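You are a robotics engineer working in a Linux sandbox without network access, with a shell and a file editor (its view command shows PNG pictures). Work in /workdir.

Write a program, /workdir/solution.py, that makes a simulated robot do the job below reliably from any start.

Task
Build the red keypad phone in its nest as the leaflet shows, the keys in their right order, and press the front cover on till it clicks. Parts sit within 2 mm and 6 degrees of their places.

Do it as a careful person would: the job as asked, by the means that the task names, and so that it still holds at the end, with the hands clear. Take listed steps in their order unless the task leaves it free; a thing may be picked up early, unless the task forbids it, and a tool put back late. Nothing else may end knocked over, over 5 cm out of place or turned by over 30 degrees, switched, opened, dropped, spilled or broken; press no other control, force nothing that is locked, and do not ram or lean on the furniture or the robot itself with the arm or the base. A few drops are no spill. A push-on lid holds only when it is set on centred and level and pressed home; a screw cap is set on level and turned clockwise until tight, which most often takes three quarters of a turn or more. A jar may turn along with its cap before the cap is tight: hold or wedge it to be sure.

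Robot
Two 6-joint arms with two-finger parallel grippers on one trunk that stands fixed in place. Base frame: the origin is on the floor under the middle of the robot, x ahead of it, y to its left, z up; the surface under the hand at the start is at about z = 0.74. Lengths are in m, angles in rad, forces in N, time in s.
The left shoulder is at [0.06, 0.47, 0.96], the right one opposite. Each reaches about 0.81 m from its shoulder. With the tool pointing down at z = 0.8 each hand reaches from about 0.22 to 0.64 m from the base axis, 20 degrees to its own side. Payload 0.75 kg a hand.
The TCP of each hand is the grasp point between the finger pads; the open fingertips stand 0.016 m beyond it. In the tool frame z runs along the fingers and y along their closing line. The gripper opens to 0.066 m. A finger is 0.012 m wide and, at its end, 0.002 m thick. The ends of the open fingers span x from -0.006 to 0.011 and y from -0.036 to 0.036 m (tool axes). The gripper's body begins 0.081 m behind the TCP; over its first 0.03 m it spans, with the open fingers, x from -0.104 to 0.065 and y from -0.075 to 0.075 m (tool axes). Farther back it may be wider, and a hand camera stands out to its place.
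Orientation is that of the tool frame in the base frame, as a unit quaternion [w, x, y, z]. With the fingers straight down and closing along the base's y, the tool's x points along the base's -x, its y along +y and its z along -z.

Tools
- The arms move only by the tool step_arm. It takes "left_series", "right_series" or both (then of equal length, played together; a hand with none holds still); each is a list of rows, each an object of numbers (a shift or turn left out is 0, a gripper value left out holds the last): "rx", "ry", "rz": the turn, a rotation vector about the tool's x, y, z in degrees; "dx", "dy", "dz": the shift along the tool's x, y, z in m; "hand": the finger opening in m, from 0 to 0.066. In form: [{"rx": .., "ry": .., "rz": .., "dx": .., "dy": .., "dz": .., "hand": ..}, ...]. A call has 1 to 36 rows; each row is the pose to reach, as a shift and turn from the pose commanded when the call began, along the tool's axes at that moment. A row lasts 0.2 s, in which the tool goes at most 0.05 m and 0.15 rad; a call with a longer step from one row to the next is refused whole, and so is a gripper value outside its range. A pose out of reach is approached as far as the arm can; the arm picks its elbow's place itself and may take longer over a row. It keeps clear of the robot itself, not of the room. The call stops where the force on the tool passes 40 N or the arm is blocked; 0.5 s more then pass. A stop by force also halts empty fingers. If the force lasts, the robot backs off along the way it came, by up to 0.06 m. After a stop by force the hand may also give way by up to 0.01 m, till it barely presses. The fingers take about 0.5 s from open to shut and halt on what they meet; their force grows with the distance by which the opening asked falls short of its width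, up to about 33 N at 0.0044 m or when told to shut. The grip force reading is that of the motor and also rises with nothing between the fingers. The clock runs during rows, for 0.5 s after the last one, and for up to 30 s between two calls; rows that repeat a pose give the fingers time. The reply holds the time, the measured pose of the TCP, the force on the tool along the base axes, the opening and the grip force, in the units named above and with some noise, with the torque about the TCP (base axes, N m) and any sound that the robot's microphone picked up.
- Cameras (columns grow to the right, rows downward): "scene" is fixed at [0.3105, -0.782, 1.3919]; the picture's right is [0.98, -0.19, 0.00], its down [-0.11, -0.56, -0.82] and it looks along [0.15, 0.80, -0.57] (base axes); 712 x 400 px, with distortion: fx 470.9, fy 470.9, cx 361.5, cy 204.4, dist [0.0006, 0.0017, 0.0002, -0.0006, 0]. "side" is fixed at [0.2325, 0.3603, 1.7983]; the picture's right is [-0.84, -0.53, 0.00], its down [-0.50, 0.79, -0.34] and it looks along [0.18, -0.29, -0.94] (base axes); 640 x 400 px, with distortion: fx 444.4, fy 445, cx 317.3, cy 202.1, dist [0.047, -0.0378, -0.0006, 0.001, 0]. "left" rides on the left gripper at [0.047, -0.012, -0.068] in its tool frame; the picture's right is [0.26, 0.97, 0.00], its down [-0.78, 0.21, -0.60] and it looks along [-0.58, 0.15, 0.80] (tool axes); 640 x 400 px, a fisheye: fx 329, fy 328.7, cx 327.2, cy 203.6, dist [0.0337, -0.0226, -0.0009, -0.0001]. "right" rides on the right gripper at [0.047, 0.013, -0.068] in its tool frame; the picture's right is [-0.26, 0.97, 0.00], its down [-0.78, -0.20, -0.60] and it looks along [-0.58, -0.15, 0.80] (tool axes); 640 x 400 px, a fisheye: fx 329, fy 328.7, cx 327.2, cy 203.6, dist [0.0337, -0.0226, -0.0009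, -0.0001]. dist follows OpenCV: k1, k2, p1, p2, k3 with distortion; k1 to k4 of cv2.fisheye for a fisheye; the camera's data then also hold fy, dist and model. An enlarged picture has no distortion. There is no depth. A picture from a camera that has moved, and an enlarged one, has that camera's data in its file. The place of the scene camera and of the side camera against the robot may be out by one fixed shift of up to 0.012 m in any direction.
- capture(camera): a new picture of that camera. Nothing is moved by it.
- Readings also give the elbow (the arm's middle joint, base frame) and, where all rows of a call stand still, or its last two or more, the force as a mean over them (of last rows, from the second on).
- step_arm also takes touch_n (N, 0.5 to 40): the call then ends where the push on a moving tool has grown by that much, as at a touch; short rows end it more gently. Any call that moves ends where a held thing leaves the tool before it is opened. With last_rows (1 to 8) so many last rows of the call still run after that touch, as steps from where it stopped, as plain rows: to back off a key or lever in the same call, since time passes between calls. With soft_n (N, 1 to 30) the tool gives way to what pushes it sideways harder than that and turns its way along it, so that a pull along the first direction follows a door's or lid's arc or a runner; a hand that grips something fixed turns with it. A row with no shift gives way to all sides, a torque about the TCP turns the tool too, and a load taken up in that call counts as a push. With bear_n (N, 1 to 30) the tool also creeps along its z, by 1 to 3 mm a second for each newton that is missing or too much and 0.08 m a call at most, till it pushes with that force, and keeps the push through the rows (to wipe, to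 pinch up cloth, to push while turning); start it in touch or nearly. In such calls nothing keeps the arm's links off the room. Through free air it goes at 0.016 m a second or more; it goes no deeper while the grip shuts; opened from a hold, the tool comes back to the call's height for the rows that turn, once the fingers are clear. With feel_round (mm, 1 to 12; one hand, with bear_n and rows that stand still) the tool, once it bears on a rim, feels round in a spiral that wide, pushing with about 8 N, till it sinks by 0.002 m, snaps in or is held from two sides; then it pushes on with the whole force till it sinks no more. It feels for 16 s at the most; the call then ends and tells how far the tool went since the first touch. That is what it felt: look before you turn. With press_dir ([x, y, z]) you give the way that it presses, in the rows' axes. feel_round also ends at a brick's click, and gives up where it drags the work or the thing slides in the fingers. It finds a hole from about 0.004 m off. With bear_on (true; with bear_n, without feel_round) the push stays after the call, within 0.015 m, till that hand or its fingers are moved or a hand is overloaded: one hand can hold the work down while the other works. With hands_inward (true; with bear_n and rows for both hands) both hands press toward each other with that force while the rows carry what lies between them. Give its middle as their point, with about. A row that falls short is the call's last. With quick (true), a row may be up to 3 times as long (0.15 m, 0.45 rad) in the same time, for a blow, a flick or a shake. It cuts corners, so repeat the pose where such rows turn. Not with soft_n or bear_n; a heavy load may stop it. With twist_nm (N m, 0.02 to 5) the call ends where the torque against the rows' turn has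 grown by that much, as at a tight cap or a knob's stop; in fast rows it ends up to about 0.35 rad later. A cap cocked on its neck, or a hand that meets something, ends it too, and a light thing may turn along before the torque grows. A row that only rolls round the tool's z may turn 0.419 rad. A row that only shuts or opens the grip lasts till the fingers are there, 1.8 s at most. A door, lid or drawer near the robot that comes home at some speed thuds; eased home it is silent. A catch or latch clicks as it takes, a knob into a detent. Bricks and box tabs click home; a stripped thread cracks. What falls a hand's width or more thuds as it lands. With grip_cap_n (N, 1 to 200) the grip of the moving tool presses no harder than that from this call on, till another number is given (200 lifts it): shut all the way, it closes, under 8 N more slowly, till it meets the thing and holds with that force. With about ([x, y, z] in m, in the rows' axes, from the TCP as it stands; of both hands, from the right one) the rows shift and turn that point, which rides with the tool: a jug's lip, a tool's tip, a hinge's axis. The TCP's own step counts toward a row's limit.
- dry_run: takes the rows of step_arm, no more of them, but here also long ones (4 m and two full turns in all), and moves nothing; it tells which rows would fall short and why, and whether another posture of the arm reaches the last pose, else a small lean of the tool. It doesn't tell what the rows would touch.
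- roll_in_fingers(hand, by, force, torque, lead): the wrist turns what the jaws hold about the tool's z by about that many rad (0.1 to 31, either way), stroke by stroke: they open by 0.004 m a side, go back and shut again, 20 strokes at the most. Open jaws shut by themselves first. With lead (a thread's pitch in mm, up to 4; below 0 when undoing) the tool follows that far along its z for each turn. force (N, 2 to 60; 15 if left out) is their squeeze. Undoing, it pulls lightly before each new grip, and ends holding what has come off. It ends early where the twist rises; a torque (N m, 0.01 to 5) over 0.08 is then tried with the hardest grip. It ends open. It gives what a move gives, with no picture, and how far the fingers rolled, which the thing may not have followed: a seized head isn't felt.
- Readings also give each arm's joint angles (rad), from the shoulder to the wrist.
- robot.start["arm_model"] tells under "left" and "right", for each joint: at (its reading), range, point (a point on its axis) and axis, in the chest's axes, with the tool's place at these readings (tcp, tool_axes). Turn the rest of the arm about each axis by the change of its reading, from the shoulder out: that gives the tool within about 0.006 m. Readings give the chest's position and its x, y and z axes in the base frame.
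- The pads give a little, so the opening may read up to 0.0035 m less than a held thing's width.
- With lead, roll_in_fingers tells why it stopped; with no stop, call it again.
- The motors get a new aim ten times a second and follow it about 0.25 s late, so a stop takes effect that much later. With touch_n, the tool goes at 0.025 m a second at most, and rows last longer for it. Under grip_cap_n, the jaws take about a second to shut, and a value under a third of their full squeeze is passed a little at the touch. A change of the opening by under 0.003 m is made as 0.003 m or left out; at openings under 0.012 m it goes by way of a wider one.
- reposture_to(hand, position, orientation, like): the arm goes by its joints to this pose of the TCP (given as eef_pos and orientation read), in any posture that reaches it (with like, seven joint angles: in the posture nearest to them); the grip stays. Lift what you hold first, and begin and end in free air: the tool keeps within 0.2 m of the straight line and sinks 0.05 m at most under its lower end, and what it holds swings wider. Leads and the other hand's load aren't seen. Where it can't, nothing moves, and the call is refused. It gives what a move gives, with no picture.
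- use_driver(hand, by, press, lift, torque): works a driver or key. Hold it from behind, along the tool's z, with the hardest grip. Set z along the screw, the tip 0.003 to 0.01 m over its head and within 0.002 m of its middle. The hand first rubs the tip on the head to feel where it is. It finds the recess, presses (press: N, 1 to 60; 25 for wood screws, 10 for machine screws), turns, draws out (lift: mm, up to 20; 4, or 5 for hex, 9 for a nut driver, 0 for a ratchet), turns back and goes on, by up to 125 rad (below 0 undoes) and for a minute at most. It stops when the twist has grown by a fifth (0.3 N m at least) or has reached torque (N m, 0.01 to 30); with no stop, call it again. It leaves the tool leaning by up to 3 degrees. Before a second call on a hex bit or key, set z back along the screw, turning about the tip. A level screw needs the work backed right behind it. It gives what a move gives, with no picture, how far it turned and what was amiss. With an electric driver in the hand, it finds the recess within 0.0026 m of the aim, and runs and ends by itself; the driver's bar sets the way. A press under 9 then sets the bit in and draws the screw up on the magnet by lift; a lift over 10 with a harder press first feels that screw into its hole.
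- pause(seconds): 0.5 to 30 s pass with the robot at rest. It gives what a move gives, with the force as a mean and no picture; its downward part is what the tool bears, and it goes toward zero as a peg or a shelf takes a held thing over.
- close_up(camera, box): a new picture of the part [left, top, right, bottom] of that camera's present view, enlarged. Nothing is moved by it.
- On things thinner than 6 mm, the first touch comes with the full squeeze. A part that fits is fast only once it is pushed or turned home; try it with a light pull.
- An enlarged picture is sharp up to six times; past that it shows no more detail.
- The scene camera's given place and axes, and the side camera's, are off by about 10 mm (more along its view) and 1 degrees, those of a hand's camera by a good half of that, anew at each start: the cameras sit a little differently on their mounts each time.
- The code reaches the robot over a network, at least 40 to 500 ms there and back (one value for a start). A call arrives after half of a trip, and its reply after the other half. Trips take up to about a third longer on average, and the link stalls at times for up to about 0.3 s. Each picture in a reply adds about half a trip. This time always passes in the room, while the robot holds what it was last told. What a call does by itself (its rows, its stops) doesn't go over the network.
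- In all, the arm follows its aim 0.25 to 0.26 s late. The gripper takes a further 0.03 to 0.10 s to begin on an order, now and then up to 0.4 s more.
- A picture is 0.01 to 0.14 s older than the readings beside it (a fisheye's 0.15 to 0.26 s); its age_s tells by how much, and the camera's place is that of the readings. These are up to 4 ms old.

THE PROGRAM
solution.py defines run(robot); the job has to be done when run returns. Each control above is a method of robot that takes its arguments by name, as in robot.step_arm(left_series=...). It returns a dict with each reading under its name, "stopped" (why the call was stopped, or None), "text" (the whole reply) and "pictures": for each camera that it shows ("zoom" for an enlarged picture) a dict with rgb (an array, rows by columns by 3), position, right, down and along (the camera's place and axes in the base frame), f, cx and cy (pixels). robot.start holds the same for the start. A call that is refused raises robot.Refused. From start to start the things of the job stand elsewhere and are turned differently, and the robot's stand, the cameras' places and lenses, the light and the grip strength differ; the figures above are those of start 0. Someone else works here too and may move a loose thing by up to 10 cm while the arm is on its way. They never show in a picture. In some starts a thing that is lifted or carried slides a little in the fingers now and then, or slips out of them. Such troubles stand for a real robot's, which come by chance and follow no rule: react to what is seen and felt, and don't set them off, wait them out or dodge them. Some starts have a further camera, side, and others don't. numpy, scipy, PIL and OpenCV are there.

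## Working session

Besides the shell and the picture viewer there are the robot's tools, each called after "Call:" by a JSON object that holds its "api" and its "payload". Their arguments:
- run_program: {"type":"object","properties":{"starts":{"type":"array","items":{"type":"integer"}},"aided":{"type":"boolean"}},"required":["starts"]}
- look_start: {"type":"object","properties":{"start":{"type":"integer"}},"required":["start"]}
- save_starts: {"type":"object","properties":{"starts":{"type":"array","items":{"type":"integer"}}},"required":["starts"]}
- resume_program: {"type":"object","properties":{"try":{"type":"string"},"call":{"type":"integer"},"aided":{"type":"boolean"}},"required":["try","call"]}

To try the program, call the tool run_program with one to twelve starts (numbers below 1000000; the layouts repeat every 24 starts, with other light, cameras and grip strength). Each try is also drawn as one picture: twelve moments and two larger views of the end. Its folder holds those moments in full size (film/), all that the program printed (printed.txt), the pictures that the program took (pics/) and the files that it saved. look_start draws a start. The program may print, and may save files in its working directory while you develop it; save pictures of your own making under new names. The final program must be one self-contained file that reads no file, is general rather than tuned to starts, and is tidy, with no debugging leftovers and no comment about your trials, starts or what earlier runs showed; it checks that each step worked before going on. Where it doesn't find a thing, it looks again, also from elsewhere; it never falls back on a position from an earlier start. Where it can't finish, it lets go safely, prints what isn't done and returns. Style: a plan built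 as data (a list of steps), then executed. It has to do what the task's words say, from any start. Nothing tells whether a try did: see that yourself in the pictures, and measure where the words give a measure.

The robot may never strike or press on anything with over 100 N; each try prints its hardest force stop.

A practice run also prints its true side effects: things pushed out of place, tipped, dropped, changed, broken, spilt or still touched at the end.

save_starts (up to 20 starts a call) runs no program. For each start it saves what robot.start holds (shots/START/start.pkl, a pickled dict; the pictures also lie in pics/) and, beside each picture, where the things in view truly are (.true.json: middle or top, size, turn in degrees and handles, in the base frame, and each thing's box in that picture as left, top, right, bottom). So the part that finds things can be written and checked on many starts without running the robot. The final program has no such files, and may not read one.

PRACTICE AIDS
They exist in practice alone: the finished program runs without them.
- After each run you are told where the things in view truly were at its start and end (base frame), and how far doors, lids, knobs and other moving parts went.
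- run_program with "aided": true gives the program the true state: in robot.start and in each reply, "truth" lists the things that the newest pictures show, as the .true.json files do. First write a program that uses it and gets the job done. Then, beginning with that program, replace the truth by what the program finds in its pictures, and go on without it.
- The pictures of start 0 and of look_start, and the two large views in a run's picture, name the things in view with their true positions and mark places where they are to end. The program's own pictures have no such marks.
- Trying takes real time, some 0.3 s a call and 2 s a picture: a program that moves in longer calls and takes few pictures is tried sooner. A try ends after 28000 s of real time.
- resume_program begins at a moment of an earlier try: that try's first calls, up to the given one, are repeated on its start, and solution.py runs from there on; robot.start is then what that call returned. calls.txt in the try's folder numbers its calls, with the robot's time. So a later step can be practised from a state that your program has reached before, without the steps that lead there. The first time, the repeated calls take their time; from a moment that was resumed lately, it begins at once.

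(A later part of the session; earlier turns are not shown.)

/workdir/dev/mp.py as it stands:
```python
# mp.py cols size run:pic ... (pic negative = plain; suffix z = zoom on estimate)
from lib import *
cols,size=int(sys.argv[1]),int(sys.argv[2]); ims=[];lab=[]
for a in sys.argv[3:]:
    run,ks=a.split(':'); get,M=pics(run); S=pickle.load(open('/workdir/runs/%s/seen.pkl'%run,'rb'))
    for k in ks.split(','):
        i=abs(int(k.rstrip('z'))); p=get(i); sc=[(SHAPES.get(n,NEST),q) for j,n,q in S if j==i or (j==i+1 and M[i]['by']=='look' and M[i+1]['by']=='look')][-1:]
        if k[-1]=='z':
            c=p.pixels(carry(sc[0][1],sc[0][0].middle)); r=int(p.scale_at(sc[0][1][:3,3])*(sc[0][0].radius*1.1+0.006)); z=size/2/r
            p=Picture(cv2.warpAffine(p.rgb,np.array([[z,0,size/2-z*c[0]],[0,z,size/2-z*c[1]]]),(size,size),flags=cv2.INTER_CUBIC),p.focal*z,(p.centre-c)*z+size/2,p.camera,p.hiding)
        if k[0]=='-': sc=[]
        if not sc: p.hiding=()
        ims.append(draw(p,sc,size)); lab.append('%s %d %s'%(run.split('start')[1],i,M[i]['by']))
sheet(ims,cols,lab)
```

```bash
cd /workdir/dev; export OMP_NUM_THREADS=1 OPENBLAS_NUM_THREADS=1; python mp.py 4 400 033_start20:-63,-64,-66,-67 033_start19:-153,-154 033_start17:-98,-101; sed -n '/^ 249 /,/^ 258 /p' ../runs/033_start20/calls.log | cut -c1-220
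```

```text
 249  400.1 l settle   n1 aim [-49.92, 63.23, 48.49, 44.64, 48.61, 108.12] r-a [0.0, 0.96, 0.19, -0.15, -0.2, 0.22] tip [576.0, 31.9, 763.0] F [4.2, -5.3, -0.3]
 252  402.4 l settle   n1 aim [-50.06, 62.37, 48.8, 44.88, 48.76, 107.83] r-a [0.14, 1.99, -0.37, -0.76, 0.18, 0.81] tip [575.1, 32.9, 761.7] F [0.9, -0.4, -1.3]
 253  403.1 l settle   n1 aim [-50.06, 62.37, 48.8, 44.88, 48.76, 107.83] r-a [0.13, 1.95, -0.29, -0.73, 0.15, 0.77] tip [575.0, 33.0, 761.7] F [1.4, -0.7, -1.4]
 254  404.3 l grip     n2 aim [-50.06, 62.37, 48.8, 44.88, 48.76, 107.83] r-a [0.07, 1.83, -0.1, -0.73, -0.0, 0.74] tip [574.3, 32.3, 761.9] F [4.4, -3.5, -0.7]
 255  405.6 l follow   n3 aim [-49.99, 60.42, 48.37, 44.15, 48.67, 108.58] r-a [-0.0, 3.7, -0.13, -0.65, 0.22, 0.59] tip [574.5, 30.2, 764.7] F [0.4, -1.4, -5.9]
 256  407.2 l follow   n5 aim [-50.0, 57.77, 48.94, 41.79, 51.13, 111.68] r-a [-0.04, 3.29, -0.03, 0.16, -0.26, -0.37] tip [573.5, 30.4, 791.5] F [11.6, -14.2, -5.2]
 257  409.1 l go       n6 aim [-36.81, 55.22, 38.06, -6.26, 67.13, 152.82] r-a [-0.18, 3.65, -0.07, 0.7, 0.22, -0.38] tip [572.1, 58.2, 831.1] F [3.5, -3.2, -3.7]
 260  417.0 l go       n30 aim [-46.08, 58.15, 35.47, 8.36, 68.71, -98.53] r-a [0.21, 0.66, 0.3, -0.38, 0.21, 0.64] tip [531.4, 12.1, 841.8] F [-6.5, 7.9, 1.2]
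 263  421.8 l go       n9 aim [-28.37, 60.5, 43.31, -40.14, 63.07, -114.18] r-a [-0.16, 0.55, -0.46, 0.47, 0.3, 0.16] tip [575.2, 47.9, 828.7] F [4.4, -2.1, 3.0]
 266  425.4 l go       n8 aim [-49.26, 50.92, 49.88, 18.17, 54.16, -129.8] r-a [0.27, 3.63, -0.8, -0.82, 0.75, 0.45] tip [528.4, 1.0, 827.7] F [5.1, -4.9, -4.5]
 269  433.0 l go       n3 aim [-47.93, 48.57, 41.7, -3.11, 61.89, -116.42] r-a [-0.29, 2.85, 1.58, 0.44, -0.58, -0.35] tip [493.8, -38.8, 889.6] F [-2.0, 1.2, -4.6]
 272  435.5 l go       n3 aim [-36.66, 41.25, 54.89, -12.53, 65.86, -117.29] r-a [-0.45, 3.12, -0.67, 0.77, 0.21, -0.32] tip [524.4, 59.8, 894.6] F [14.6, -10.9, -1.1]
 275  437.7 l go       n2 aim [-37.09, 51.63, 43.64, -10.03, 53.47, -121.41] r-a [0.06, -0.48, 2.34, -0.26, 0.13, 0.35] tip [585.2, 29.2, 891.9] F [-10.8, 9.1, -0.6]
 278  451.8 l go       n20 aim [18.39, -25.21, 150.13, 0.62, 54.17, 72.81] r-a [-0.74, 1.75, -0.54, 0.08, -0.38, -1.06] tip [237.6, 525.5, 868.6] F [8.0, 1.4, -2.1]
 281  454.5 l go       n4 aim [12.39, 3.9, 120.65, 0.9, 54.54, 66.56] r-a [0.42, -0.24, 1.22, -0.09, -0.18, 0.29] tip [382.7, 543.9, 868.6] F [-7.1, -0.8, -1.0]
 284  457.4 l go       n5 aim [3.06, 26.0, 87.88, 9.33, 58.17, 75.2] r-a [0.41, 0.1, 1.16, -0.19, -0.38, 0.16] tip [549.6, 527.8, 868.0] F [-10.6, -0.1, -0.9]
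 287  461.3 l go       n10 aim [0.94, 35.34, 80.26, 14.44, 29.73, 136.68] r-a [0.17, 0.44, 0.67, 0.08, 0.26, -0.52] tip [681.0, 510.5, 866.7] F [-9.4, 0.5, 1.3]
 290  466.5 l go       n16 aim [-9.26, -13.53, 142.97, -18.01, 60.89, 41.77] r-a [0.4, 1.38, -0.59, 0.49, 0.15, 0.44] tip [244.2, 379.7, 870.1] F [8.1, -0.1, -2.6]
 293  469.5 l go       n5 aim [-16.53, 7.72, 115.43, 2.81, 54.95, 36.54] r-a [0.47, -0.02, 0.74, -0.44, 0.47, 0.32] tip [404.4, 375.2, 869.7] F [-7.7, 2.4, -0.2]
 296  472.8 l go       n7 aim [-21.62, 36.18, 72.23, 21.03, 61.05, 68.17] r-a [0.16, 0.05, 1.07, -0.34, 0.11, -0.37] tip [599.0, 328.7, 868.8] F [-11.5, 5.3, -0.9]
 299  475.7 l go       n4 aim [-18.73, 23.71, 89.04, 12.59, 60.51, 51.24] r-a [-0.23, 2.59, -0.19, 0.15, 0.06, 0.21] tip [528.4, 350.7, 867.4] F [10.1, -4.0, -1.3]
 302  480.4 l go       n13 aim [-23.15, 41.99, 71.07, 33.79, 31.08, 123.62] r-a [0.24, 0.41, 0.73, -0.12, 0.2, -0.31] tip [690.5, 271.2, 866.7] F [-8.5, 4.3, 1.6]
 305  485.6 l go       n16 aim [-43.15, 9.34, 111.3, 4.22, 57.23, 8.97] r-a [0.32, 2.42, -0.66, 0.29, 0.09, 0.33] tip [344.4, 218.8, 868.6] F [7.3, -5.2, -3.0]
 308  488.1 l go       n3 aim [-30.57, 22.49, 92.81, 3.41, 63.19, 22.11] r-a [-0.13, -0.06, 1.0, 0.26, -0.22, -0.04] tip [448.6, 248.8, 870.1] F [-8.0, 4.8, -0.3]
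 311  491.4 l go       n7 aim [-60.27, -0.72, 125.35, 3.75, 52.8, 22.56] r-a [0.83, 1.66, -0.05, -0.1, 0.1, 0.63] tip [226.2, 201.8, 869.0] F [5.3, -7.5, -1.0]
 314  495.9 l go       n13 aim [-44.47, 43.9, 67.46, 45.88, 44.65, 98.39] r-a [-0.1, 0.4, 0.77, -0.73, 0.4, 0.19] tip [588.5, 101.1, 865.1] F [-9.2, 9.2, 2.1]
 317  501.2 l go       n17 aim [-63.09, 33.26, 71.3, 4.96, 73.3, -10.81] r-a [0.3, 2.73, -0.07, 0.19, 0.13, 0.57] tip [305.6, 18.7, 867.5] F [3.9, -7.2, -2.9]
 320  507.1 l go       n20 aim [13.96, -32.48, 129.36, 2.71, 76.42, -10.42] r-a [-0.27, 1.43, -0.49, 0.15, -0.17, 0.1] tip [273.4, 523.2, 995.6] F [7.4, 1.5, 2.9]
 322  512.6 r go       n20 aim [52.03, 41.85, 62.4, -0.58, 59.91, 90.95] r-a [-0.14, 0.45, 0.65, 0.04, 0.5, -0.37] tip [427.0, -10.0, 854.7] F [-7.8, -10.6, 0.8]
 325  517.1 r go       n13 aim [47.55, -0.06, 134.26, -17.15, 66.35, 8.99] r-a [0.19, 1.81, -0.22, 0.29, -0.4, 0.59] tip [241.2, -363.9, 851.1] F [4.6, 5.5, -4.2]
 328  520.0 r go       n5 aim [22.48, 13.98, 111.46, -13.35, 63.99, 3.3] r-a [0.37, -0.42, 1.4, -0.27, 0.21, 0.51] tip [383.5, -390.2, 854.2] F [-6.3, -2.7, 1.0]
 331  524.0 r go       n10 aim [6.7, 32.71, 79.08, 12.5, 55.85, 39.98] r-a [0.16, 0.17, 0.94, -0.47, 0.4, -0.24] tip [580.4, -373.4, 854.9] F [-10.4, -1.1, 1.2]
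 334  527.3 r go       n7 aim [12.84, 42.73, 66.76, 10.33, 36.5, 90.62] r-a [-0.31, 0.29, 1.11, 0.53, 0.24, -1.19] tip [684.8, -308.1, 853.4] F [-11.8, -2.4, 2.3]
 337  532.2 r go       n15 aim [56.44, 18.16, 106.27, 0.27, 80.33, 37.21] r-a [-0.11, 2.63, -0.61, 0.23, -0.38, 0.24] tip [230.6, -218.2, 849.7] F [4.4, 6.8, -3.4]
 340  535.5 r go       n7 aim [32.16, 19.17, 98.9, 3.73, 55.72, 47.8] r-a [0.04, 1.4, 0.78, -0.05, 0.24, -0.41] tip [420.9, -233.0, 854.4] F [-0.6, -0.1, -2.3]
 343  539.4 r go       n10 aim [24.59, 27.9, 94.16, -1.79, 23.41, 110.82] r-a [0.22, 0.07, 0.81, 0.41, 0.46, -0.42] tip [573.3, -235.7, 855.6] F [-6.8, -3.4, 2.2]
 346  542.8 r go       n7 aim [41.65, 19.87, 98.54, 2.96, 45.18, 78.67] r-a [-0.44, 2.66, -0.48, 0.19, -0.14, -0.17] tip [417.5, -148.3, 853.6] F [7.4, 6.5, -3.4]
 349  545.7 r go       n5 aim [62.49, 24.85, 91.78, 4.63, 68.36, 86.09] r-a [-0.13, 0.3, 0.99, -0.14, -0.85, 0.17] tip [246.2, -86.8, 852.3] F [-4.5, -8.7, -0.2]
 352  549.4 r go       n9 aim [35.92, 49.57, 50.3, 0.31, 54.31, 97.04] r-a [0.15, -0.31, 2.33, 0.14, -0.57, -0.16] tip [586.0, -89.0, 854.2] F [-12.1, -9.0, 0.3]
 355  552.3 r go       n4 aim [38.72, 40.71, 60.96, 3.55, 61.51, 75.84] r-a [-0.08, 3.1, -0.37, -0.32, 0.2, 0.34] tip [518.0, -94.4, 852.6] F [13.0, 10.5, -2.3]
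 358  555.1 r go       n4 aim [50.03, 37.34, 66.14, 1.87, 70.1, 65.96] r-a [-0.24, 3.3, -0.96, 0.1, 0.65, 0.03] tip [406.4, -55.1, 852.8] F [9.8, 10.9, -1.0]
 361  560.6 r go       n18 aim [-14.26, -32.5, 128.77, 1.39, 74.76, 65.93] r-a [0.33, 1.07, -0.35, -0.11, 0.1, 0.14] tip [274.5, -521.1, 996.3] F [6.0, -2.3, 1.5]
 363  566.0 l go       n19 aim [-62.39, 30.65, 79.07, -14.56, 74.79, -19.9] r-a [0.2, 0.6, 0.1, 0.35, 0.4, -0.07] tip [230.5, 22.0, 878.8] F [-6.1, 11.1, 0.3]
 366  600.2 l go       n12 aim [-35.2, 0.56, 136.11, 28.87, 73.72, 4.03] r-a [-0.28, 1.19, -0.26, -0.5, 0.2, -0.04] tip [257.2, 441.0, 866.3] F [6.5, -5.4, -3.2]
 369  603.1 l go       n5 aim [-14.47, 20.81, 102.34, 26.81, 77.32, 5.51] r-a [-0.1, -0.17, 1.29, -0.09, -0.34, 0.03] tip [416.8, 468.5, 866.5] F [-8.7, 2.4, -0.4]
 372  608.3 l go       n16 aim [-1.59, 34.54, 74.4, 3.14, 52.95, -83.24] r-a [-0.09, 0.06, 1.08, -0.08, 0.31, 0.42] tip [631.3, 454.9, 870.2] F [-11.6, -1.0, 1.4]
 375  611.4 l go       n5 aim [-18.37, 42.37, 62.86, 18.32, 51.23, -129.69] r-a [0.07, 0.53, 0.66, -0.35, 0.45, 0.05] tip [670.5, 315.6, 868.0] F [-12.7, 4.5, 0.8]
 378  616.5 l go       n16 aim [-51.41, 5.65, 120.53, 6.28, 74.77, -45.59] r-a [0.19, 1.88, -0.4, 0.07, -0.07, -0.32] tip [232.2, 274.7, 867.6] F [5.0, -6.3, -3.1]
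 381  619.9 l go       n7 aim [-26.51, 19.84, 97.14, 6.43, 64.55, -65.43] r-a [-0.12, -0.12, 1.15, -0.12, 0.12, 0.62] tip [440.5, 292.2, 869.5] F [-7.6, 4.2, -0.2]
 384  623.2 l go       n7 aim [-23.55, 33.34, 76.56, 12.27, 53.78, -109.54] r-a [-0.14, -0.08, 1.51, -0.3, -0.2, 0.53] tip [584.6, 270.3, 869.3] F [-10.4, 4.9, 1.1]
 387  625.9 l go       n4 aim [-38.41, 29.73, 77.88, 9.11, 64.49, -99.57] r-a [0.33, 2.69, 0.2, -0.02, -0.1, 0.16] tip [483.6, 165.3, 867.2] F [3.8, -2.3, -3.9]
 390  628.8 l go       n5 aim [-26.24, 46.05, 55.93, 5.02, 51.13, -101.53] r-a [-0.3, -0.26, 1.71, 0.45, 0.41, -0.2] tip [644.5, 188.4, 870.3] F [-14.1, 6.8, -0.2]
 393  633.1 l go       n12 aim [-60.66, 25.89, 87.89, 2.94, 86.88, -53.25] r-a [0.12, 2.36, -0.13, 0.11, -0.47, -0.36] tip [251.7, 132.3, 866.5] F [5.6, -9.7, -2.3]
 396  637.6 l go       n13 aim [-38.12, 42.38, 60.13, 16.0, 63.69, -124.15] r-a [-0.07, 0.65, 0.34, -0.37, 0.61, 0.36] tip [556.7, 135.4, 868.8] F [-10.9, 8.5, 0.1]
 399  640.6 l go       n5 aim [-54.14, 44.52, 54.42, 10.6, 76.46, -114.45] r-a [0.25, 0.46, 1.21, 0.13, -0.77, -0.35] tip [422.2, 24.1, 866.4] F [-9.7, 13.2, -0.6]
 402  643.5 l go       n5 aim [-68.93, 36.69, 65.11, 4.76, 80.64, -106.07] r-a [0.35, 3.5, -1.3, 0.03, 0.2, -0.12] tip [258.0, -13.2, 866.9] F [5.4, -14.4, -1.2]
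 405  647.3 l go       n9 aim [-48.47, 62.81, 29.95, 30.04, 61.07, -128.34] r-a [-0.02, 0.56, 0.62, -0.32, 0.23, 0.11] tip [585.9, 6.9, 853.0] F [-7.9, 7.8, 1.8]
 408  653.6 l go       n22 aim [13.96, -32.48, 129.36, 2.71, 76.42, -84.86] r-a [-0.53, 0.84, 0.04, 0.23, -0.3, -0.55] tip [275.8, 519.7, 995.4] F [6.4, 1.1, 1.6]
 410  659.1 r go       n20 aim [48.99, 28.65, 84.95, 6.26, 65.75, -26.82] r-a [0.01, 0.2, 0.85, -0.36, 0.16, 0.55] tip [355.4, -112.4, 854.6] F [-6.1, -6.6, 0.7]
 413  663.2 r go       n11 aim [7.41, -14.47, 144.12, 4.9, 52.21, -68.43] r-a [0.36, 1.76, -0.74, 0.16, 0.61, 0.35] tip [261.5, -436.3, 855.0] F [8.0, 1.4, -1.8]
 416  666.1 r go       n5 aim [7.86, 11.47, 113.14, -2.91, 48.98, -84.96] r-a [0.02, -0.36, 0.89, 0.32, 0.73, 0.06] tip [439.0, -435.0, 856.5] F [-6.6, -1.1, 0.3]
 419  669.4 r go       n7 aim [5.67, 29.38, 88.91, -4.11, 34.44, -129.89] r-a [0.0, 0.25, 0.83, 0.04, 0.29, 0.23] tip [617.1, -431.8, 853.3] F [-9.1, 0.2, 2.1]
 422  673.5 r go       n10 aim [6.78, 2.29, 124.4, 5.03, 55.26, -68.79] r-a [-0.27, 1.75, 0.22, -0.24, -0.51, -0.41] tip [357.3, -430.9, 852.8] F [8.3, 0.1, -4.1]
 425  678.1 r go       n13 aim [18.22, 38.64, 75.81, -7.45, 29.75, -138.37] r-a [-0.23, 0.3, 0.47, -0.05, 0.79, -0.04] tip [666.6, -296.1, 854.5] F [-9.5, -3.9, 2.1]
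 428  680.8 r go       n4 aim [16.23, 31.47, 81.91, -10.75, 39.85, -115.1] r-a [0.08, 2.51, 0.54, -0.22, -0.8, 0.03] tip [624.7, -341.2, 851.3] F [10.5, 3.6, -3.0]
 431  684.8 r go       n10 aim [41.92, 4.25, 121.64, 6.75, 53.89, -34.7] r-a [0.03, 2.19, -0.59, -0.33, -0.11, 0.14] tip [292.0, -245.9, 854.0] F [6.7, 4.9, -2.6]
 434  688.1 r go       n7 aim [38.09, 18.82, 103.67, -16.13, 47.0, -68.01] r-a [0.34, 0.0, 0.86, 0.16, 0.4, 0.71] tip [438.4, -237.8, 854.5] F [-6.6, -4.5, 1.0]
 437  690.8 r go       n4 aim [39.2, 10.56, 112.59, -5.38, 52.57, -51.78] r-a [-0.11, 2.45, -0.22, -0.47, -0.33, -0.03] tip [369.3, -253.0, 851.6] F [6.7, 5.6, -3.2]
 440  693.5 r go       n4 aim [56.34, 8.04, 116.15, 6.08, 56.53, -49.74] r-a [-0.33, 1.97, 0.06, -0.17, -0.48, -0.16] tip [242.9, -181.9, 853.1] F [5.4, 7.5, -3.2]
 443  697.0 r go       n8 aim [42.65, 34.59, 79.55, -23.1, 47.7, -82.84] r-a [0.28, 0.19, 1.06, 0.31, 0.23, 0.19] tip [518.1, -142.1, 852.7] F [-7.1, -7.3, 1.0]
 446  699.8 r go       n4 aim [29.37, 44.02, 65.61, -16.45, 36.91, -121.82] r-a [0.21, 0.05, 1.24, -0.22, 0.43, 0.5] tip [647.5, -189.6, 853.2] F [-11.0, -5.7, 2.9]
 449  735.1 r go       n17 aim [-14.26, -32.5, 128.77, 1.69, 74.76, -88.21] r-a [0.65, 1.24, -0.22, -0.36, -0.24, 0.39] tip [274.9, -527.9, 995.3] F [7.3, -1.0, 1.8]
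 451  738.2 l go       n8 aim [14.22, -33.54, 156.94, -8.28, 36.1, -135.13] r-a [0.08, 0.75, -0.09, 0.34, 0.41, 0.23] tip [280.3, 502.0, 881.6] F [7.7, 3.7, 1.1]
 454  741.1 l go       n5 aim [5.78, -0.91, 128.27, -3.25, 31.25, -146.32] r-a [0.11, -0.71, 1.46, 0.11, 0.34, -0.32] tip [433.9, 498.7, 882.1] F [-6.7, -0.3, 0.8]
 457  744.1 l go       n5 aim [3.62, 23.7, 92.08, -0.45, 42.88, -151.13] r-a [0.25, -0.07, 1.32, -0.12, -0.44, 0.34] tip [589.3, 500.4, 881.5] F [-10.7, -0.3, -0.1]
 460  747.2 l go       n6 aim [1.87, 53.02, 38.94, 1.25, 66.4, -154.59] r-a [0.29, -0.05, 1.52, -0.25, -0.25, 0.33] tip [721.4, 493.0, 882.6] F [-19.9, 0.1, -2.1]
 463  753.5 l go       n22 aim [-19.51, 1.63, 124.0, -8.74, 76.05, -2.92] r-a [0.29, 1.78, -0.38, 0.16, -0.08, -0.07] tip [274.1, 353.4, 881.1] F [8.6, -2.3, -2.3]
 466  759.3 l go       n19 aim [-9.78, 44.66, 54.83, -4.33, 59.4, -140.3] r-a [-0.26, -0.04, 1.51, 0.11, 0.2, 0.05] tip [678.4, 340.9, 881.9] F [-15.1, 2.7, 0.2]
 469  764.4 l go       n16 aim [-13.74, 38.74, 62.72, -14.04, 94.52, -24.72] r-a [0.08, 2.95, -0.49, 0.51, -0.14, -0.57] tip [507.9, 301.1, 879.1] F [14.3, -3.8, -1.1]
 472  767.7 l go       n7 aim [-43.48, 19.61, 96.71, -8.08, 84.23, -4.65] r-a [0.05, 2.38, 0.01, -0.26, -0.06, -0.41] tip [290.4, 198.4, 878.4] F [7.9, -7.6, -1.0]
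 475  773.8 l go       n21 aim [-22.74, 44.72, 59.48, 0.73, 42.51, -141.04] r-a [-0.16, 0.04, 1.48, -0.27, 0.06, 0.61] tip [672.9, 208.4, 877.7] F [-13.2, 5.8, 0.8]
 478  776.4 l go       n3 aim [-26.62, 33.17, 72.51, -8.77, 53.64, -129.7] r-a [-0.02, 3.02, -0.83, 0.61, -0.05, -0.68] tip [575.8, 177.9, 882.2] F [12.5, -5.4, -1.5]
 481  779.7 l go       n7 aim [-34.49, 31.53, 75.61, -20.54, 64.36, -85.73] r-a [0.27, 2.77, -0.06, 0.34, -0.31, -0.28] tip [463.8, 106.1, 879.1] F [11.4, -7.5, -2.2]
 484  783.6 l go       n10 aim [-53.95, 30.98, 77.26, -17.71, 83.43, -37.39] r-a [0.37, 2.66, 0.11, -0.28, -0.53, -0.05] tip [270.7, 59.1, 876.5] F [7.0, -9.1, -2.3]
 487  788.9 l go       n17 aim [-36.11, 55.34, 39.85, 0.48, 49.9, -149.61] r-a [-0.29, 0.27, 0.94, -0.03, 0.68, 0.14] tip [627.9, 48.2, 878.1] F [-14.9, 11.2, -0.5]
 490  794.8 l go       n20 aim [13.96, -32.48, 129.36, 3.01, 76.42, -84.86] r-a [-0.35, 0.87, -0.22, -0.01, -0.02, -0.2] tip [275.7, 520.6, 996.6] F [8.0, 1.0, 2.4]
 492  800.8 r go       n22 aim [65.13, 11.0, 116.49, -21.55, 29.77, -158.04] r-a [0.12, -0.1, 0.77, 0.03, 0.61, 0.39] tip [284.0, -90.5, 866.5] F [-2.5, -6.2, 1.6]
 495  806.5 r go       n19 aim [35.0, 2.46, 127.54, -15.56, 70.37, -52.31] r-a [0.18, 1.81, -0.05, 0.01, -0.68, -0.63] tip [284.5, -389.6, 862.7] F [6.2, 4.3, -3.3]
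 498  809.4 r go       n5 aim [26.34, 21.04, 100.68, -25.33, 67.97, -81.84] r-a [0.02, -0.21, 1.6, 0.16, -0.33, 0.59] tip [446.5, -384.3, 863.6] F [-7.3, -2.9, 1.3]
 501  812.8 r go       n7 aim [14.79, 37.79, 71.16, -22.08, 54.15, -142.51] r-a [0.08, -0.01, 1.38, -0.0, 0.13, 0.41] tip [637.2, -393.4, 865.3] F [-10.3, -2.6, 0.9]
 504  818.0 r go       n16 aim [18.88, 17.72, 104.1, -1.8, 82.48, -28.47] r-a [0.15, 2.13, 0.1, -0.04, -0.46, -0.17] tip [356.2, -384.3, 862.7] F [8.4, 1.9, -4.0]
 507  823.8 r go       n19 aim [23.45, 40.81, 65.55, -16.24, 51.26, -161.02] r-a [-0.02, 0.18, 0.93, -0.07, 0.5, 0.71] tip [641.7, -277.7, 866.4] F [-10.7, -5.3, 0.5]
< truncated lines 93-728 >
....5, 128.77, 1.69, 74.76, -88.21] r-a [0.73, 1.15, -0.22, -0.43, -0.24, 0.23] tip [274.8, -527.8, 995.6] F [7.5, -1.2, 2.3]
2378 4302.3 l go       n12 aim [18.39, -23.79, 150.13, 0.32, 53.7, 72.81] r-a [-0.14, -0.43, -0.06, 0.28, 0.12, -0.66] tip [235.1, 526.4, 869.0] F [0.8, 0.7, 4.2]
2381 4305.1 l go       n4 aim [12.13, 3.92, 120.63, 0.93, 54.54, 66.29] r-a [0.36, -0.24, 1.37, 0.17, -0.21, -0.03] tip [382.1, 542.8, 868.0] F [-6.5, -0.3, -0.2]
2384 4308.0 l go       n5 aim [3.06, 26.0, 87.88, 9.33, 58.17, 75.2] r-a [0.56, 0.2, 0.8, -0.44, 0.02, 0.32] tip [550.0, 528.4, 868.8] F [-10.6, -1.1, -1.1]
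2387 4311.9 l go       n10 aim [1.03, 35.3, 80.33, 14.35, 29.68, 136.83] r-a [0.17, 0.45, 0.62, -0.11, 0.69, -0.26] tip [679.6, 511.1, 866.0] F [-11.7, 0.8, 1.0]
2390 4317.1 l go       n16 aim [-9.1, -13.43, 142.87, -17.98, 60.93, 41.91] r-a [0.07, 1.65, -0.27, 0.51, -0.68, 0.27] tip [244.7, 379.7, 867.4] F [8.4, -1.1, -3.9]
2393 4319.8 l go       n4 aim [-10.4, 7.2, 116.74, -8.77, 56.51, 27.37] r-a [0.47, 0.09, 1.08, -0.22, -0.09, 0.51] tip [394.4, 379.3, 867.7] F [-7.3, 1.5, -0.1]
2396 4323.7 l go       n10 aim [-21.66, 35.77, 72.95, 21.1, 60.76, 68.01] r-a [0.27, -0.11, 1.65, -0.55, -0.65, -0.05] tip [596.8, 329.2, 867.3] F [-11.6, 5.6, 0.2]
2399 4326.5 l go       n4 aim [-21.49, 22.26, 91.53, 13.01, 60.23, 48.33] r-a [-0.18, 2.49, 0.04, 0.37, -0.07, -0.05] tip [511.6, 334.6, 866.7] F [10.7, -4.2, -2.0]
2402 4329.4 l go       n5 aim [-40.29, 10.58, 109.43, 4.04, 57.28, 11.95] r-a [0.32, 2.55, -0.61, 0.13, 0.34, 0.28] tip [362.6, 227.3, 867.7] F [7.7, -6.5, -1.3]
2405 4333.9 l go       n13 aim [-25.04, 47.54, 57.32, 30.99, 48.52, 104.46] r-a [-0.24, 0.36, 0.96, 0.07, 0.48, -0.82] tip [688.5, 266.1, 866.3] F [-13.3, 6.2, 0.6]
2408 4338.4 l go       n13 aim [-30.01, 19.23, 95.69, 3.36, 62.46, 22.64] r-a [0.15, 2.46, -0.08, 0.31, -0.37, 0.21] tip [446.2, 257.7, 867.2] F [10.0, -4.6, -1.9]
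2411 4341.8 l go       n7 aim [-58.48, -0.96, 125.67, 3.54, 52.72, 24.45] r-a [0.47, 1.93, -0.69, -0.06, 0.74, 0.13] tip [232.5, 205.7, 870.2] F [4.9, -6.8, -1.5]
2414 4346.1 l go       n12 aim [-46.03, 40.67, 73.63, 48.58, 43.57, 93.87] r-a [-0.16, 0.19, 0.97, -0.71, 0.45, -0.06] tip [566.0, 102.8, 865.8] F [-9.0, 8.3, 1.1]
2417 4351.4 l go       n17 aim [-62.09, 32.54, 71.6, 4.93, 72.7, -9.82] r-a [0.18, 2.84, 0.59, 0.17, -0.16, 0.33] tip [312.0, 23.1, 868.1] F [1.1, -0.6, -5.2]
2420 4357.3 l go       n20 aim [13.96, -32.48, 129.36, 2.71, 76.42, -9.66] r-a [-0.5, 1.35, -0.16, 0.16, -0.08, -0.42] tip [271.8, 521.9, 993.9] F [6.8, 1.3, 1.9]
2422 4362.6 r go       n19 aim [65.62, 33.05, 77.51, 4.85, 73.72, 89.43] r-a [-0.33, -0.12, 1.54, -0.17, -0.34, -0.46] tip [244.5, -36.3, 853.7] F [-4.1, -9.2, 0.4]
2425 4367.3 r go       n14 aim [55.43, 3.62, 134.33, -24.19, 68.97, -1.84] r-a [0.18, 1.83, -0.39, 0.21, 0.22, 0.21] tip [240.2, -362.9, 850.8] F [3.4, 6.8, -3.0]
2428 4370.4 r go       n5 aim [29.61, 21.42, 102.9, -22.01, 70.92, -8.66] r-a [0.21, 0.42, 0.18, -0.15, -0.16, 0.14] tip [414.0, -364.1, 852.9] F [-8.3, -4.1, 1.4]
2431 4374.5 r go       n10 aim [7.65, 34.61, 74.41, 5.09, 66.91, 23.13] r-a [0.1, 0.27, 0.93, -0.28, 0.1, -0.45] tip [562.4, -390.2, 854.1] F [-10.2, -0.8, 0.1]
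2434 4378.4 r go       n10 aim [9.72, 41.37, 69.34, 13.67, 35.84, 85.43] r-a [-0.16, 0.27, 0.79, -0.0, 0.7, -0.58] tip [683.5, -336.0, 854.7] F [-9.5, -1.5, 2.0]
2437 4381.7 r go       n7 aim [16.92, 34.84, 71.96, 9.46, 58.34, 51.22] r-a [-0.36, 3.04, 0.08, 0.24, -0.64, -0.08] tip [587.0, -284.8, 850.3] F [13.2, 4.1, -2.0]
2440 4385.1 r go       n7 aim [42.24, 21.39, 95.09, -1.45, 67.49, 37.97] r-a [-0.26, 2.57, -0.35, 0.23, -0.18, 0.07] tip [372.9, -199.9, 852.6] F [7.2, 6.8, -2.6]
2443 4389.6 r go       n13 aim [23.36, 50.92, 51.05, 0.82, 43.27, 107.52] r-a [0.1, 0.49, 0.33, -0.04, 1.0, -0.37] tip [686.6, -198.7, 855.5] F [-14.2, -6.7, 0.6]
2446 4394.5 r go       n15 aim [60.35, 27.99, 88.96, 2.33, 87.55, 40.5] r-a [-0.12, 2.69, -0.39, -0.17, -0.36, 0.43] tip [238.9, -149.6, 850.0] F [4.9, 9.0, -3.6]
2449 4398.9 r go       n12 aim [33.12, 35.41, 76.85, 1.8, 42.0, 93.55] r-a [-0.01, 0.29, 0.68, 0.18, 0.73, -0.67] tip [550.2, -146.7, 855.1] F [-7.9, -4.7, 0.8]
2452 4401.6 r go       n4 aim [41.73, 32.56, 75.76, 2.78, 54.3, 79.01] r-a [-0.08, 2.71, 0.98, -0.31, -0.66, 0.52] tip [469.9, -99.1, 850.3] F [0.9, 1.4, -4.9]
2455 4404.8 r go       n6 aim [43.64, 51.84, 49.26, -14.21, 46.99, 134.56] r-a [-0.14, -0.09, 1.69, 0.45, 0.06, -0.3] tip [579.6, -33.4, 854.5] F [-11.1, -10.7, 1.1]
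2458 4408.1 r go       n7 aim [41.27, 45.88, 50.46, 2.7, 66.04, 79.09] r-a [-0.04, 2.83, 0.38, -0.15, -0.73, 0.16] tip [520.2, -59.8, 856.7] F [12.7, 11.7, -1.4]
2461 4440.5 r go       n3 aim [36.01, 53.27, 54.0, 4.32, 57.94, 73.02] r-a [0.13, 0.14, -0.16, -0.13, 0.62, 0.37] tip [550.7, -98.9, 794.5] F [2.5, 2.6, 2.9]
2464 4447.8 r go       n27 aim [33.47, 48.82, 58.63, 6.58, 53.62, -145.87] r-a [0.11, 2.9, 0.51, 0.11, -0.24, 0.25] tip [566.4, -121.1, 787.5] F [13.8, 9.5, -4.1]
2467 4459.6 r go       n18 aim [-14.26, -32.5, 128.77, 1.39, 74.76, -88.21] r-a [0.2, 1.14, -0.09, 0.1, -0.17, -0.25] tip [273.7, -528.8, 994.9] F [6.9, -1.4, 2.9]
2469 4462.3 l go       n6 aim [-5.96, -26.38, 152.51, 3.82, 46.64, -65.41] r-a [1.34, -0.76, -0.29, -0.56, 0.85, 1.77] tip [256.6, 453.2, 871.0] F [0.6, 0.9, 4.7]
2472 4465.2 l go       n5 aim [-3.91, 7.4, 116.42, 3.16, 48.11, -63.05] r-a [0.1, -0.45, 1.07, -0.12, 0.24, 0.38] tip [436.8, 445.1, 871.0] F [-8.4, -0.9, -0.3]
2475 4468.2 l go       n5 aim [-2.95, 31.72, 79.42, 4.04, 51.27, -84.92] r-a [-0.06, -0.0, 1.31, -0.17, -0.14, 0.17] tip [614.7, 444.6, 869.1] F [-10.5, 0.3, -1.3]
2478 4470.9 l go       n4 aim [-8.08, 48.62, 51.04, 11.87, 55.01, -115.65] r-a [0.26, 0.11, 1.39, -0.31, -0.37, 0.57] tip [715.2, 408.5, 868.9] F [-16.6, 1.9, -1.0]
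2481 4475.4 l go       n13 aim [-42.46, -1.97, 128.16, 5.97, 65.48, -58.97] r-a [0.16, 1.44, -0.39, -0.08, 0.19, -0.13] tip [254.5, 305.2, 870.1] F [6.8, -5.1, -3.1]
2484 4478.8 l go       n7 aim [-24.04, 16.23, 103.34, 7.63, 52.57, -85.9] r-a [-0.47, -0.15, 1.14, 0.15, 0.27, 0.0] tip [459.5, 303.4, 869.9] F [-8.9, 3.8, -0.2]
2487 4481.8 l go       n5 aim [-20.43, 40.6, 63.4, 10.55, 59.6, -104.91] r-a [-0.18, -0.22, 1.84, -0.08, -0.45, -0.03] tip [626.2, 284.2, 869.4] F [-12.7, 5.3, -0.5]
2490 4484.5 l go       n4 aim [-26.64, 31.89, 74.2, 7.13, 65.17, -86.92] r-a [0.15, 2.81, -0.04, -0.07, -0.61, -0.62] tip [547.5, 243.5, 867.0] F [12.3, -5.5, -1.3]
2493 4487.6 l go       n6 aim [-21.2, 44.68, 61.77, 11.27, 39.48, -123.95] r-a [-0.35, 0.36, 0.7, -0.07, 0.82, 0.27] tip [686.9, 246.0, 868.6] F [-12.7, 5.3, -0.3]
2496 4492.6 l go       n15 aim [-51.91, 26.13, 87.47, 5.96, 86.81, -45.3] r-a [0.42, 2.6, -0.35, 0.33, -0.45, 0.02] tip [314.0, 172.4, 865.7] F [7.2, -9.0, -4.2]
2499 4496.5 l go       n10 aim [-38.73, 39.51, 63.66, 9.21, 69.99, -99.85] r-a [-0.13, 0.26, 0.85, -0.4, 0.42, 0.4] tip [508.3, 136.8, 869.8] F [-11.5, 8.2, 0.1]
2502 4500.2 l go       n9 aim [-58.15, 35.14, 74.4, -6.09, 98.29, -56.63] r-a [0.19, 2.67, -0.54, 0.2, -0.17, -0.37] tip [250.2, 105.1, 866.1] F [8.0, -10.9, -4.0]
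2505 4504.6 l go       n12 aim [-36.16, 50.96, 46.56, 10.77, 56.41, -113.33] r-a [-0.08, 0.01, 1.57, -0.39, 0.04, 0.25] tip [611.8, 96.7, 869.0] F [-13.8, 11.1, -0.6]
2508 4507.9 l go       n7 aim [-60.62, 44.55, 50.76, 11.45, 79.52, -121.01] r-a [-0.02, 3.36, -0.66, -0.14, 0.24, -0.27] tip [372.5, -18.6, 866.5] F [7.2, -12.4, -1.8]
2511 4510.7 l go       n4 aim [-71.97, 38.41, 61.92, 4.62, 82.17, -109.04] r-a [0.25, 3.11, -0.41, 0.11, -0.46, -0.36] tip [233.1, -29.1, 866.2] F [4.7, -14.7, -1.6]
2514 4516.9 l go       n22 aim [13.96, -32.48, 129.36, 2.71, 75.94, -84.86] r-a [-0.77, 1.02, -0.0, 0.25, 0.04, -0.63] tip [276.7, 519.0, 995.0] F [8.2, 1.3, 2.1]
2516 4522.4 r go       n20 aim [38.95, 45.11, 67.3, -22.81, 27.2, -130.5] r-a [-0.06, -0.08, 1.1, -0.32, 0.71, 0.86] tip [610.9, -85.4, 854.9] F [-8.8, -8.1, 1.9]
2519 4527.1 r go       n14 aim [14.86, -21.11, 150.31, -3.85, 45.2, -76.24] r-a [0.7, 1.87, -0.31, -0.4, -0.67, 0.66] tip [259.2, -435.3, 852.6] F [7.3, 2.2, -2.6]
2522 4530.1 r go       n5 aim [10.45, 6.46, 122.52, -9.75, 35.15, -98.3] r-a [0.1, -0.21, 0.85, 0.45, 0.43, -0.28] tip [438.7, -428.8, 854.9] F [-7.1, -0.8, 1.7]
2525 4533.2 r go       n6 aim [4.77, 33.66, 81.2, -2.74, 38.22, -131.74] r-a [0.26, 0.13, 0.8, -0.2, 0.21, 0.47] tip [641.7, -434.5, 854.4] F [-11.3, -0.3, 0.1]
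2528 4537.2 r go       n10 aim [8.91, -0.01, 127.5, 5.21, 54.42, -66.8] r-a [-0.29, 1.8, -0.2, -0.09, -0.44, -0.61] tip [343.7, -420.8, 853.9] F [7.9, 1.0, -2.0]
2531 4541.7 r go       n13 aim [17.84, 41.31, 70.78, -6.47, 32.03, -139.69] r-a [-0.26, 0.05, 1.68, 0.15, -0.32, 0.07] tip [678.5, -295.3, 851.4] F [-9.8, -3.6, 1.5]
2534 4546.2 r go       n13 aim [27.41, 30.43, 78.9, 5.6, 70.7, -47.55] r-a [-0.13, 2.77, -0.24, -0.33, -0.16, -0.02] tip [483.1, -242.1, 852.5] F [9.6, 4.9, -3.1]
2537 4549.4 r go       n6 aim [45.91, 3.26, 123.03, 6.87, 52.76, -30.82] r-a [0.05, 2.65, -0.8, -0.26, 0.24, 0.09] tip [272.1, -232.9, 852.2] F [5.0, 6.5, -1.6]
2540 4552.7 r go       n7 aim [31.23, 33.89, 77.74, -12.42, 56.18, -79.14] r-a [0.32, 0.4, 0.56, 0.42, 0.14, 0.25] tip [543.3, -229.6, 853.8] F [-9.5, -6.8, -1.0]
2543 4556.1 r go       n7 aim [37.51, 21.39, 94.74, 6.15, 63.46, -38.13] r-a [-0.06, 2.48, -0.12, -0.09, -0.19, -0.22] tip [394.0, -199.9, 852.8] F [7.7, 5.7, -2.5]
2546 4560.8 r go       n13 aim [34.04, 42.52, 68.49, -21.03, 37.14, -114.31] r-a [0.14, 0.47, 0.68, -0.21, 0.25, 0.26] tip [621.5, -156.4, 852.8] F [-10.5, -7.1, 1.8]
2549 4565.3 r go       n13 aim [53.14, 24.36, 89.62, 6.36, 64.41, -22.48] r-a [-0.17, 2.55, 0.06, -0.33, -0.31, -0.45] tip [321.6, -102.9, 852.0] F [6.5, 8.5, -3.7]
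2552 4598.9 r go       n9 aim [39.63, 31.58, 94.43, -1.91, 59.47, 36.57] r-a [0.23, -0.15, 0.26, 0.12, -0.05, -0.32] tip [392.9, -205.0, 794.8] F [2.3, 2.0, 4.2]
2555 4604.3 r go       n17 aim [34.97, 28.07, 96.71, 2.48, 57.08, -99.1] r-a [0.21, 2.44, 0.04, 0.04, 0.17, 0.41] tip [409.3, -227.0, 792.4] F [7.0, 7.1, -4.2]
2558 4616.5 r go       n13 aim [-14.26, -32.5, 128.77, 1.39, 74.76, -88.21] r-a [-0.12, 1.42, -0.03, 0.14, -0.33, -0.75] tip [274.0, -530.0, 993.6] F [6.5, -1.5, 2.3]
2560 4619.6 l go       n8 aim [14.22, -33.63, 156.94, -8.28, 36.1, -135.13] r-a [0.21, 0.83, -0.2, 0.09, 0.6, 0.66] tip [280.5, 501.9, 882.1] F [6.6, 1.3, -0.3]
2563 4622.5 l go       n5 aim [5.78, -0.91, 128.27, -3.25, 31.25, -146.32] r-a [0.18, -0.38, 1.28, 0.05, 0.2, -0.19] tip [435.1, 499.3, 881.2] F [-6.2, 0.2, 0.6]
2566 4625.5 l go       n5 aim [3.62, 23.75, 92.0, -0.45, 42.92, -151.12] r-a [0.34, -0.05, 1.49, -0.32, -0.6, 0.56] tip [589.1, 500.7, 880.6] F [-10.4, -0.1, -1.2]
2569 4628.6 l go       n6 aim [1.87, 53.02, 38.94, 1.25, 66.4, -154.59] r-a [0.44, 0.38, 0.9, -0.45, -0.03, 0.64] tip [722.3, 494.1, 881.5] F [-19.9, -0.5, -2.2]
2572 4635.0 l go       n22 aim [-20.45, 2.53, 122.77, -9.07, 76.19, -3.76] r-a [0.29, 1.81, -0.21, 0.36, -0.41, -0.23] tip [277.9, 347.3, 880.0] F [8.5, -1.2, -2.5]
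2575 4640.8 l go       n19 aim [-9.73, 44.51, 55.12, -4.36, 59.28, -140.22] r-a [0.0, 0.29, 1.13, -0.45, 0.12, 0.56] tip [679.7, 342.4, 881.0] F [-15.0, 2.6, -0.4]
2578 4645.9 l go       n16 aim [-13.74, 39.24, 61.81, -14.04, 94.91, -24.84] r-a [0.22, 2.72, -0.01, 0.23, -0.44, -0.32] tip [509.5, 300.8, 879.1] F [15.8, -3.1, -2.2]
2581 4649.3 l go       n7 aim [-43.46, 20.29, 95.57, -8.06, 84.66, -4.72] r-a [0.23, 2.27, -0.02, -0.06, 0.06, -0.4] tip [294.8, 196.9, 879.3] F [7.4, -7.3, -0.8]
2584 4655.7 l go       n21 aim [-22.9, 44.62, 59.67, 0.86, 42.41, -141.26] r-a [-0.32, 0.73, 0.18, 0.3, 0.63, -0.21] tip [674.6, 205.7, 877.7] F [-8.7, 3.1, 1.5]
2587 4658.2 l go       n3 aim [-26.69, 33.42, 72.05, -8.7, 53.82, -129.84] r-a [0.09, 2.98, -0.64, 0.36, 0.1, -0.61] tip [575.6, 177.7, 881.4] F [11.9, -7.7, -1.6]
2590 4661.6 l go       n7 aim [-32.77, 31.65, 75.4, -20.73, 65.08, -84.09] r-a [0.29, 2.82, -0.34, 0.22, -0.03, -0.18] tip [472.6, 117.8, 880.2] F [11.3, -7.7, -1.9]
2593 4665.5 l go       n10 aim [-53.8, 30.76, 77.27, -17.68, 83.48, -37.25] r-a [0.38, 2.51, 0.13, -0.16, -0.57, 0.11] tip [272.4, 59.8, 879.2] F [7.6, -10.5, -2.7]
2596 4671.0 l go       n17 aim [-36.17, 55.45, 39.63, 0.53, 50.01, -149.69] r-a [-0.16, 0.24, 1.11, -0.13, 0.18, 0.38] tip [629.4, 48.1, 878.3] F [-9.4, 6.3, 0.8]
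2599 4676.9 l go       n20 aim [13.96, -32.48, 129.36, 3.01, 76.42, -84.86] r-a [-0.04, 1.08, -0.42, -0.1, 0.05, -0.03] tip [276.2, 521.6, 996.9] F [7.7, 0.4, 1.9]
2601 4682.9 r go       n22 aim [65.15, 10.95, 116.56, -21.58, 29.76, -157.99] r-a [-0.28, 0.18, 0.49, 0.16, -0.01, -0.08] tip [286.9, -88.8, 866.6] F [-2.1, -4.7, 1.7]
2604 4688.8 r go       n19 aim [35.0, 2.46, 127.54, -15.56, 70.37, -52.31] r-a [0.32, 1.79, -0.3, -0.0, -0.27, -0.4] tip [284.7, -389.0, 864.0] F [5.9, 3.8, -2.9]
2607 4691.7 r go       n5 aim [26.29, 21.12, 100.56, -25.33, 68.0, -81.9] r-a [-0.01, 0.2, 0.8, 0.27, -0.09, 0.39] tip [450.1, -383.0, 864.0] F [-6.9, -3.3, 2.0]
2610 4695.1 r go       n7 aim [14.81, 37.68, 71.36, -22.11, 54.07, -142.44] r-a [0.17, -0.08, 1.53, -0.05, 0.08, 0.55] tip [636.0, -392.5, 865.1] F [-11.1, -2.8, 0.8]
2613 4697.6 r go       n3 aim [7.07, 43.83, 65.85, -22.5, 34.99, -156.98] r-a [0.04, 0.12, 1.38, 0.02, 0.22, 0.6] tip [718.7, -441.6, 860.8] F [-11.8, -1.6, 1.6]
2616 4703.4 r go       n19 aim [19.52, 18.17, 103.34, -1.51, 82.8, -27.94] r-a [-0.32, 2.56, -0.62, -0.39, -0.18, -0.68] tip [361.5, -381.8, 862.9] F [9.5, 3.1, -3.6]
2619 4709.1 r go       n19 aim [23.52, 40.72, 65.72, -16.28, 51.2, -160.9] r-a [-0.15, 0.18, 0.81, 0.34, 0.59, 0.36] tip [641.3, -277.5, 866.8] F [-10.8, -6.1, 0.7]
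2622 4714.7 r go       n17 aim [45.56, 35.66, 72.25, -0.61, 96.03, -26.76] r-a [-0.06, 2.83, -0.28, -0.29, -0.22, -0.33] tip [359.9, -182.5, 862.2] F [7.7, 7.8, -3.1]
2625 4719.3 r go       n13 aim [41.5, 44.34, 59.03, -25.34, 70.2, -119.16] r-a [0.19, 0.54, 0.45, 0.31, 0.63, 0.51] tip [549.5, -163.0, 865.1] F [-10.6, -8.1, 0.3]
2629 4729.2 r go       n37 aim [24.68, 56.6, 35.41, 8.52, 61.32, 142.45] r-a [0.11, 0.47, 0.73, 0.02, 0.21, -0.51] tip [667.1, -164.5, 866.1] F [-12.3, -5.5, 0.6]
2632 4732.6 r go       n7 aim [31.88, 44.6, 54.78, 25.17, 64.5, 95.15] r-a [-0.2, 3.13, -0.37, -0.57, 0.18, 0.48] tip [537.5, -84.0, 862.9] F [13.9, 9.5, -2.0]
2635 4766.6 r go       n11 aim [53.68, 41.91, 69.94, -0.11, 72.14, 48.71] r-a [-0.14, 2.68, 0.32, 0.34, -0.65, 0.38] tip [359.1, -70.8, 792.8] F [7.7, 10.3, -3.8]
2638 4771.9 r go       n17 aim [49.7, 38.6, 76.11, 3.54, 66.58, -84.7] r-a [0.16, 2.94, -0.29, -0.11, 0.4, 0.33] tip [377.3, -92.7, 793.2] F [8.3, 9.9, -3.3]
2641 4783.4 r go       n18 aim [-14.26, -32.5, 128.77, 1.39, 74.76, -84.6] r-a [0.53, 1.5, -0.29, -0.14, -0.29, 0.21] tip [275.1, -528.7, 994.7] F [6.9, -1.5, 1.6]
2643 4785.0 l go       n1 aim [13.66, -31.2, 128.81, 2.91, 75.94, -84.59] r-a [0.07, -0.48, 0.84, 0.01, 0.11, -0.2] tip [274.7, 520.5, 994.2] F [-3.9, -0.6, -1.3]
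```

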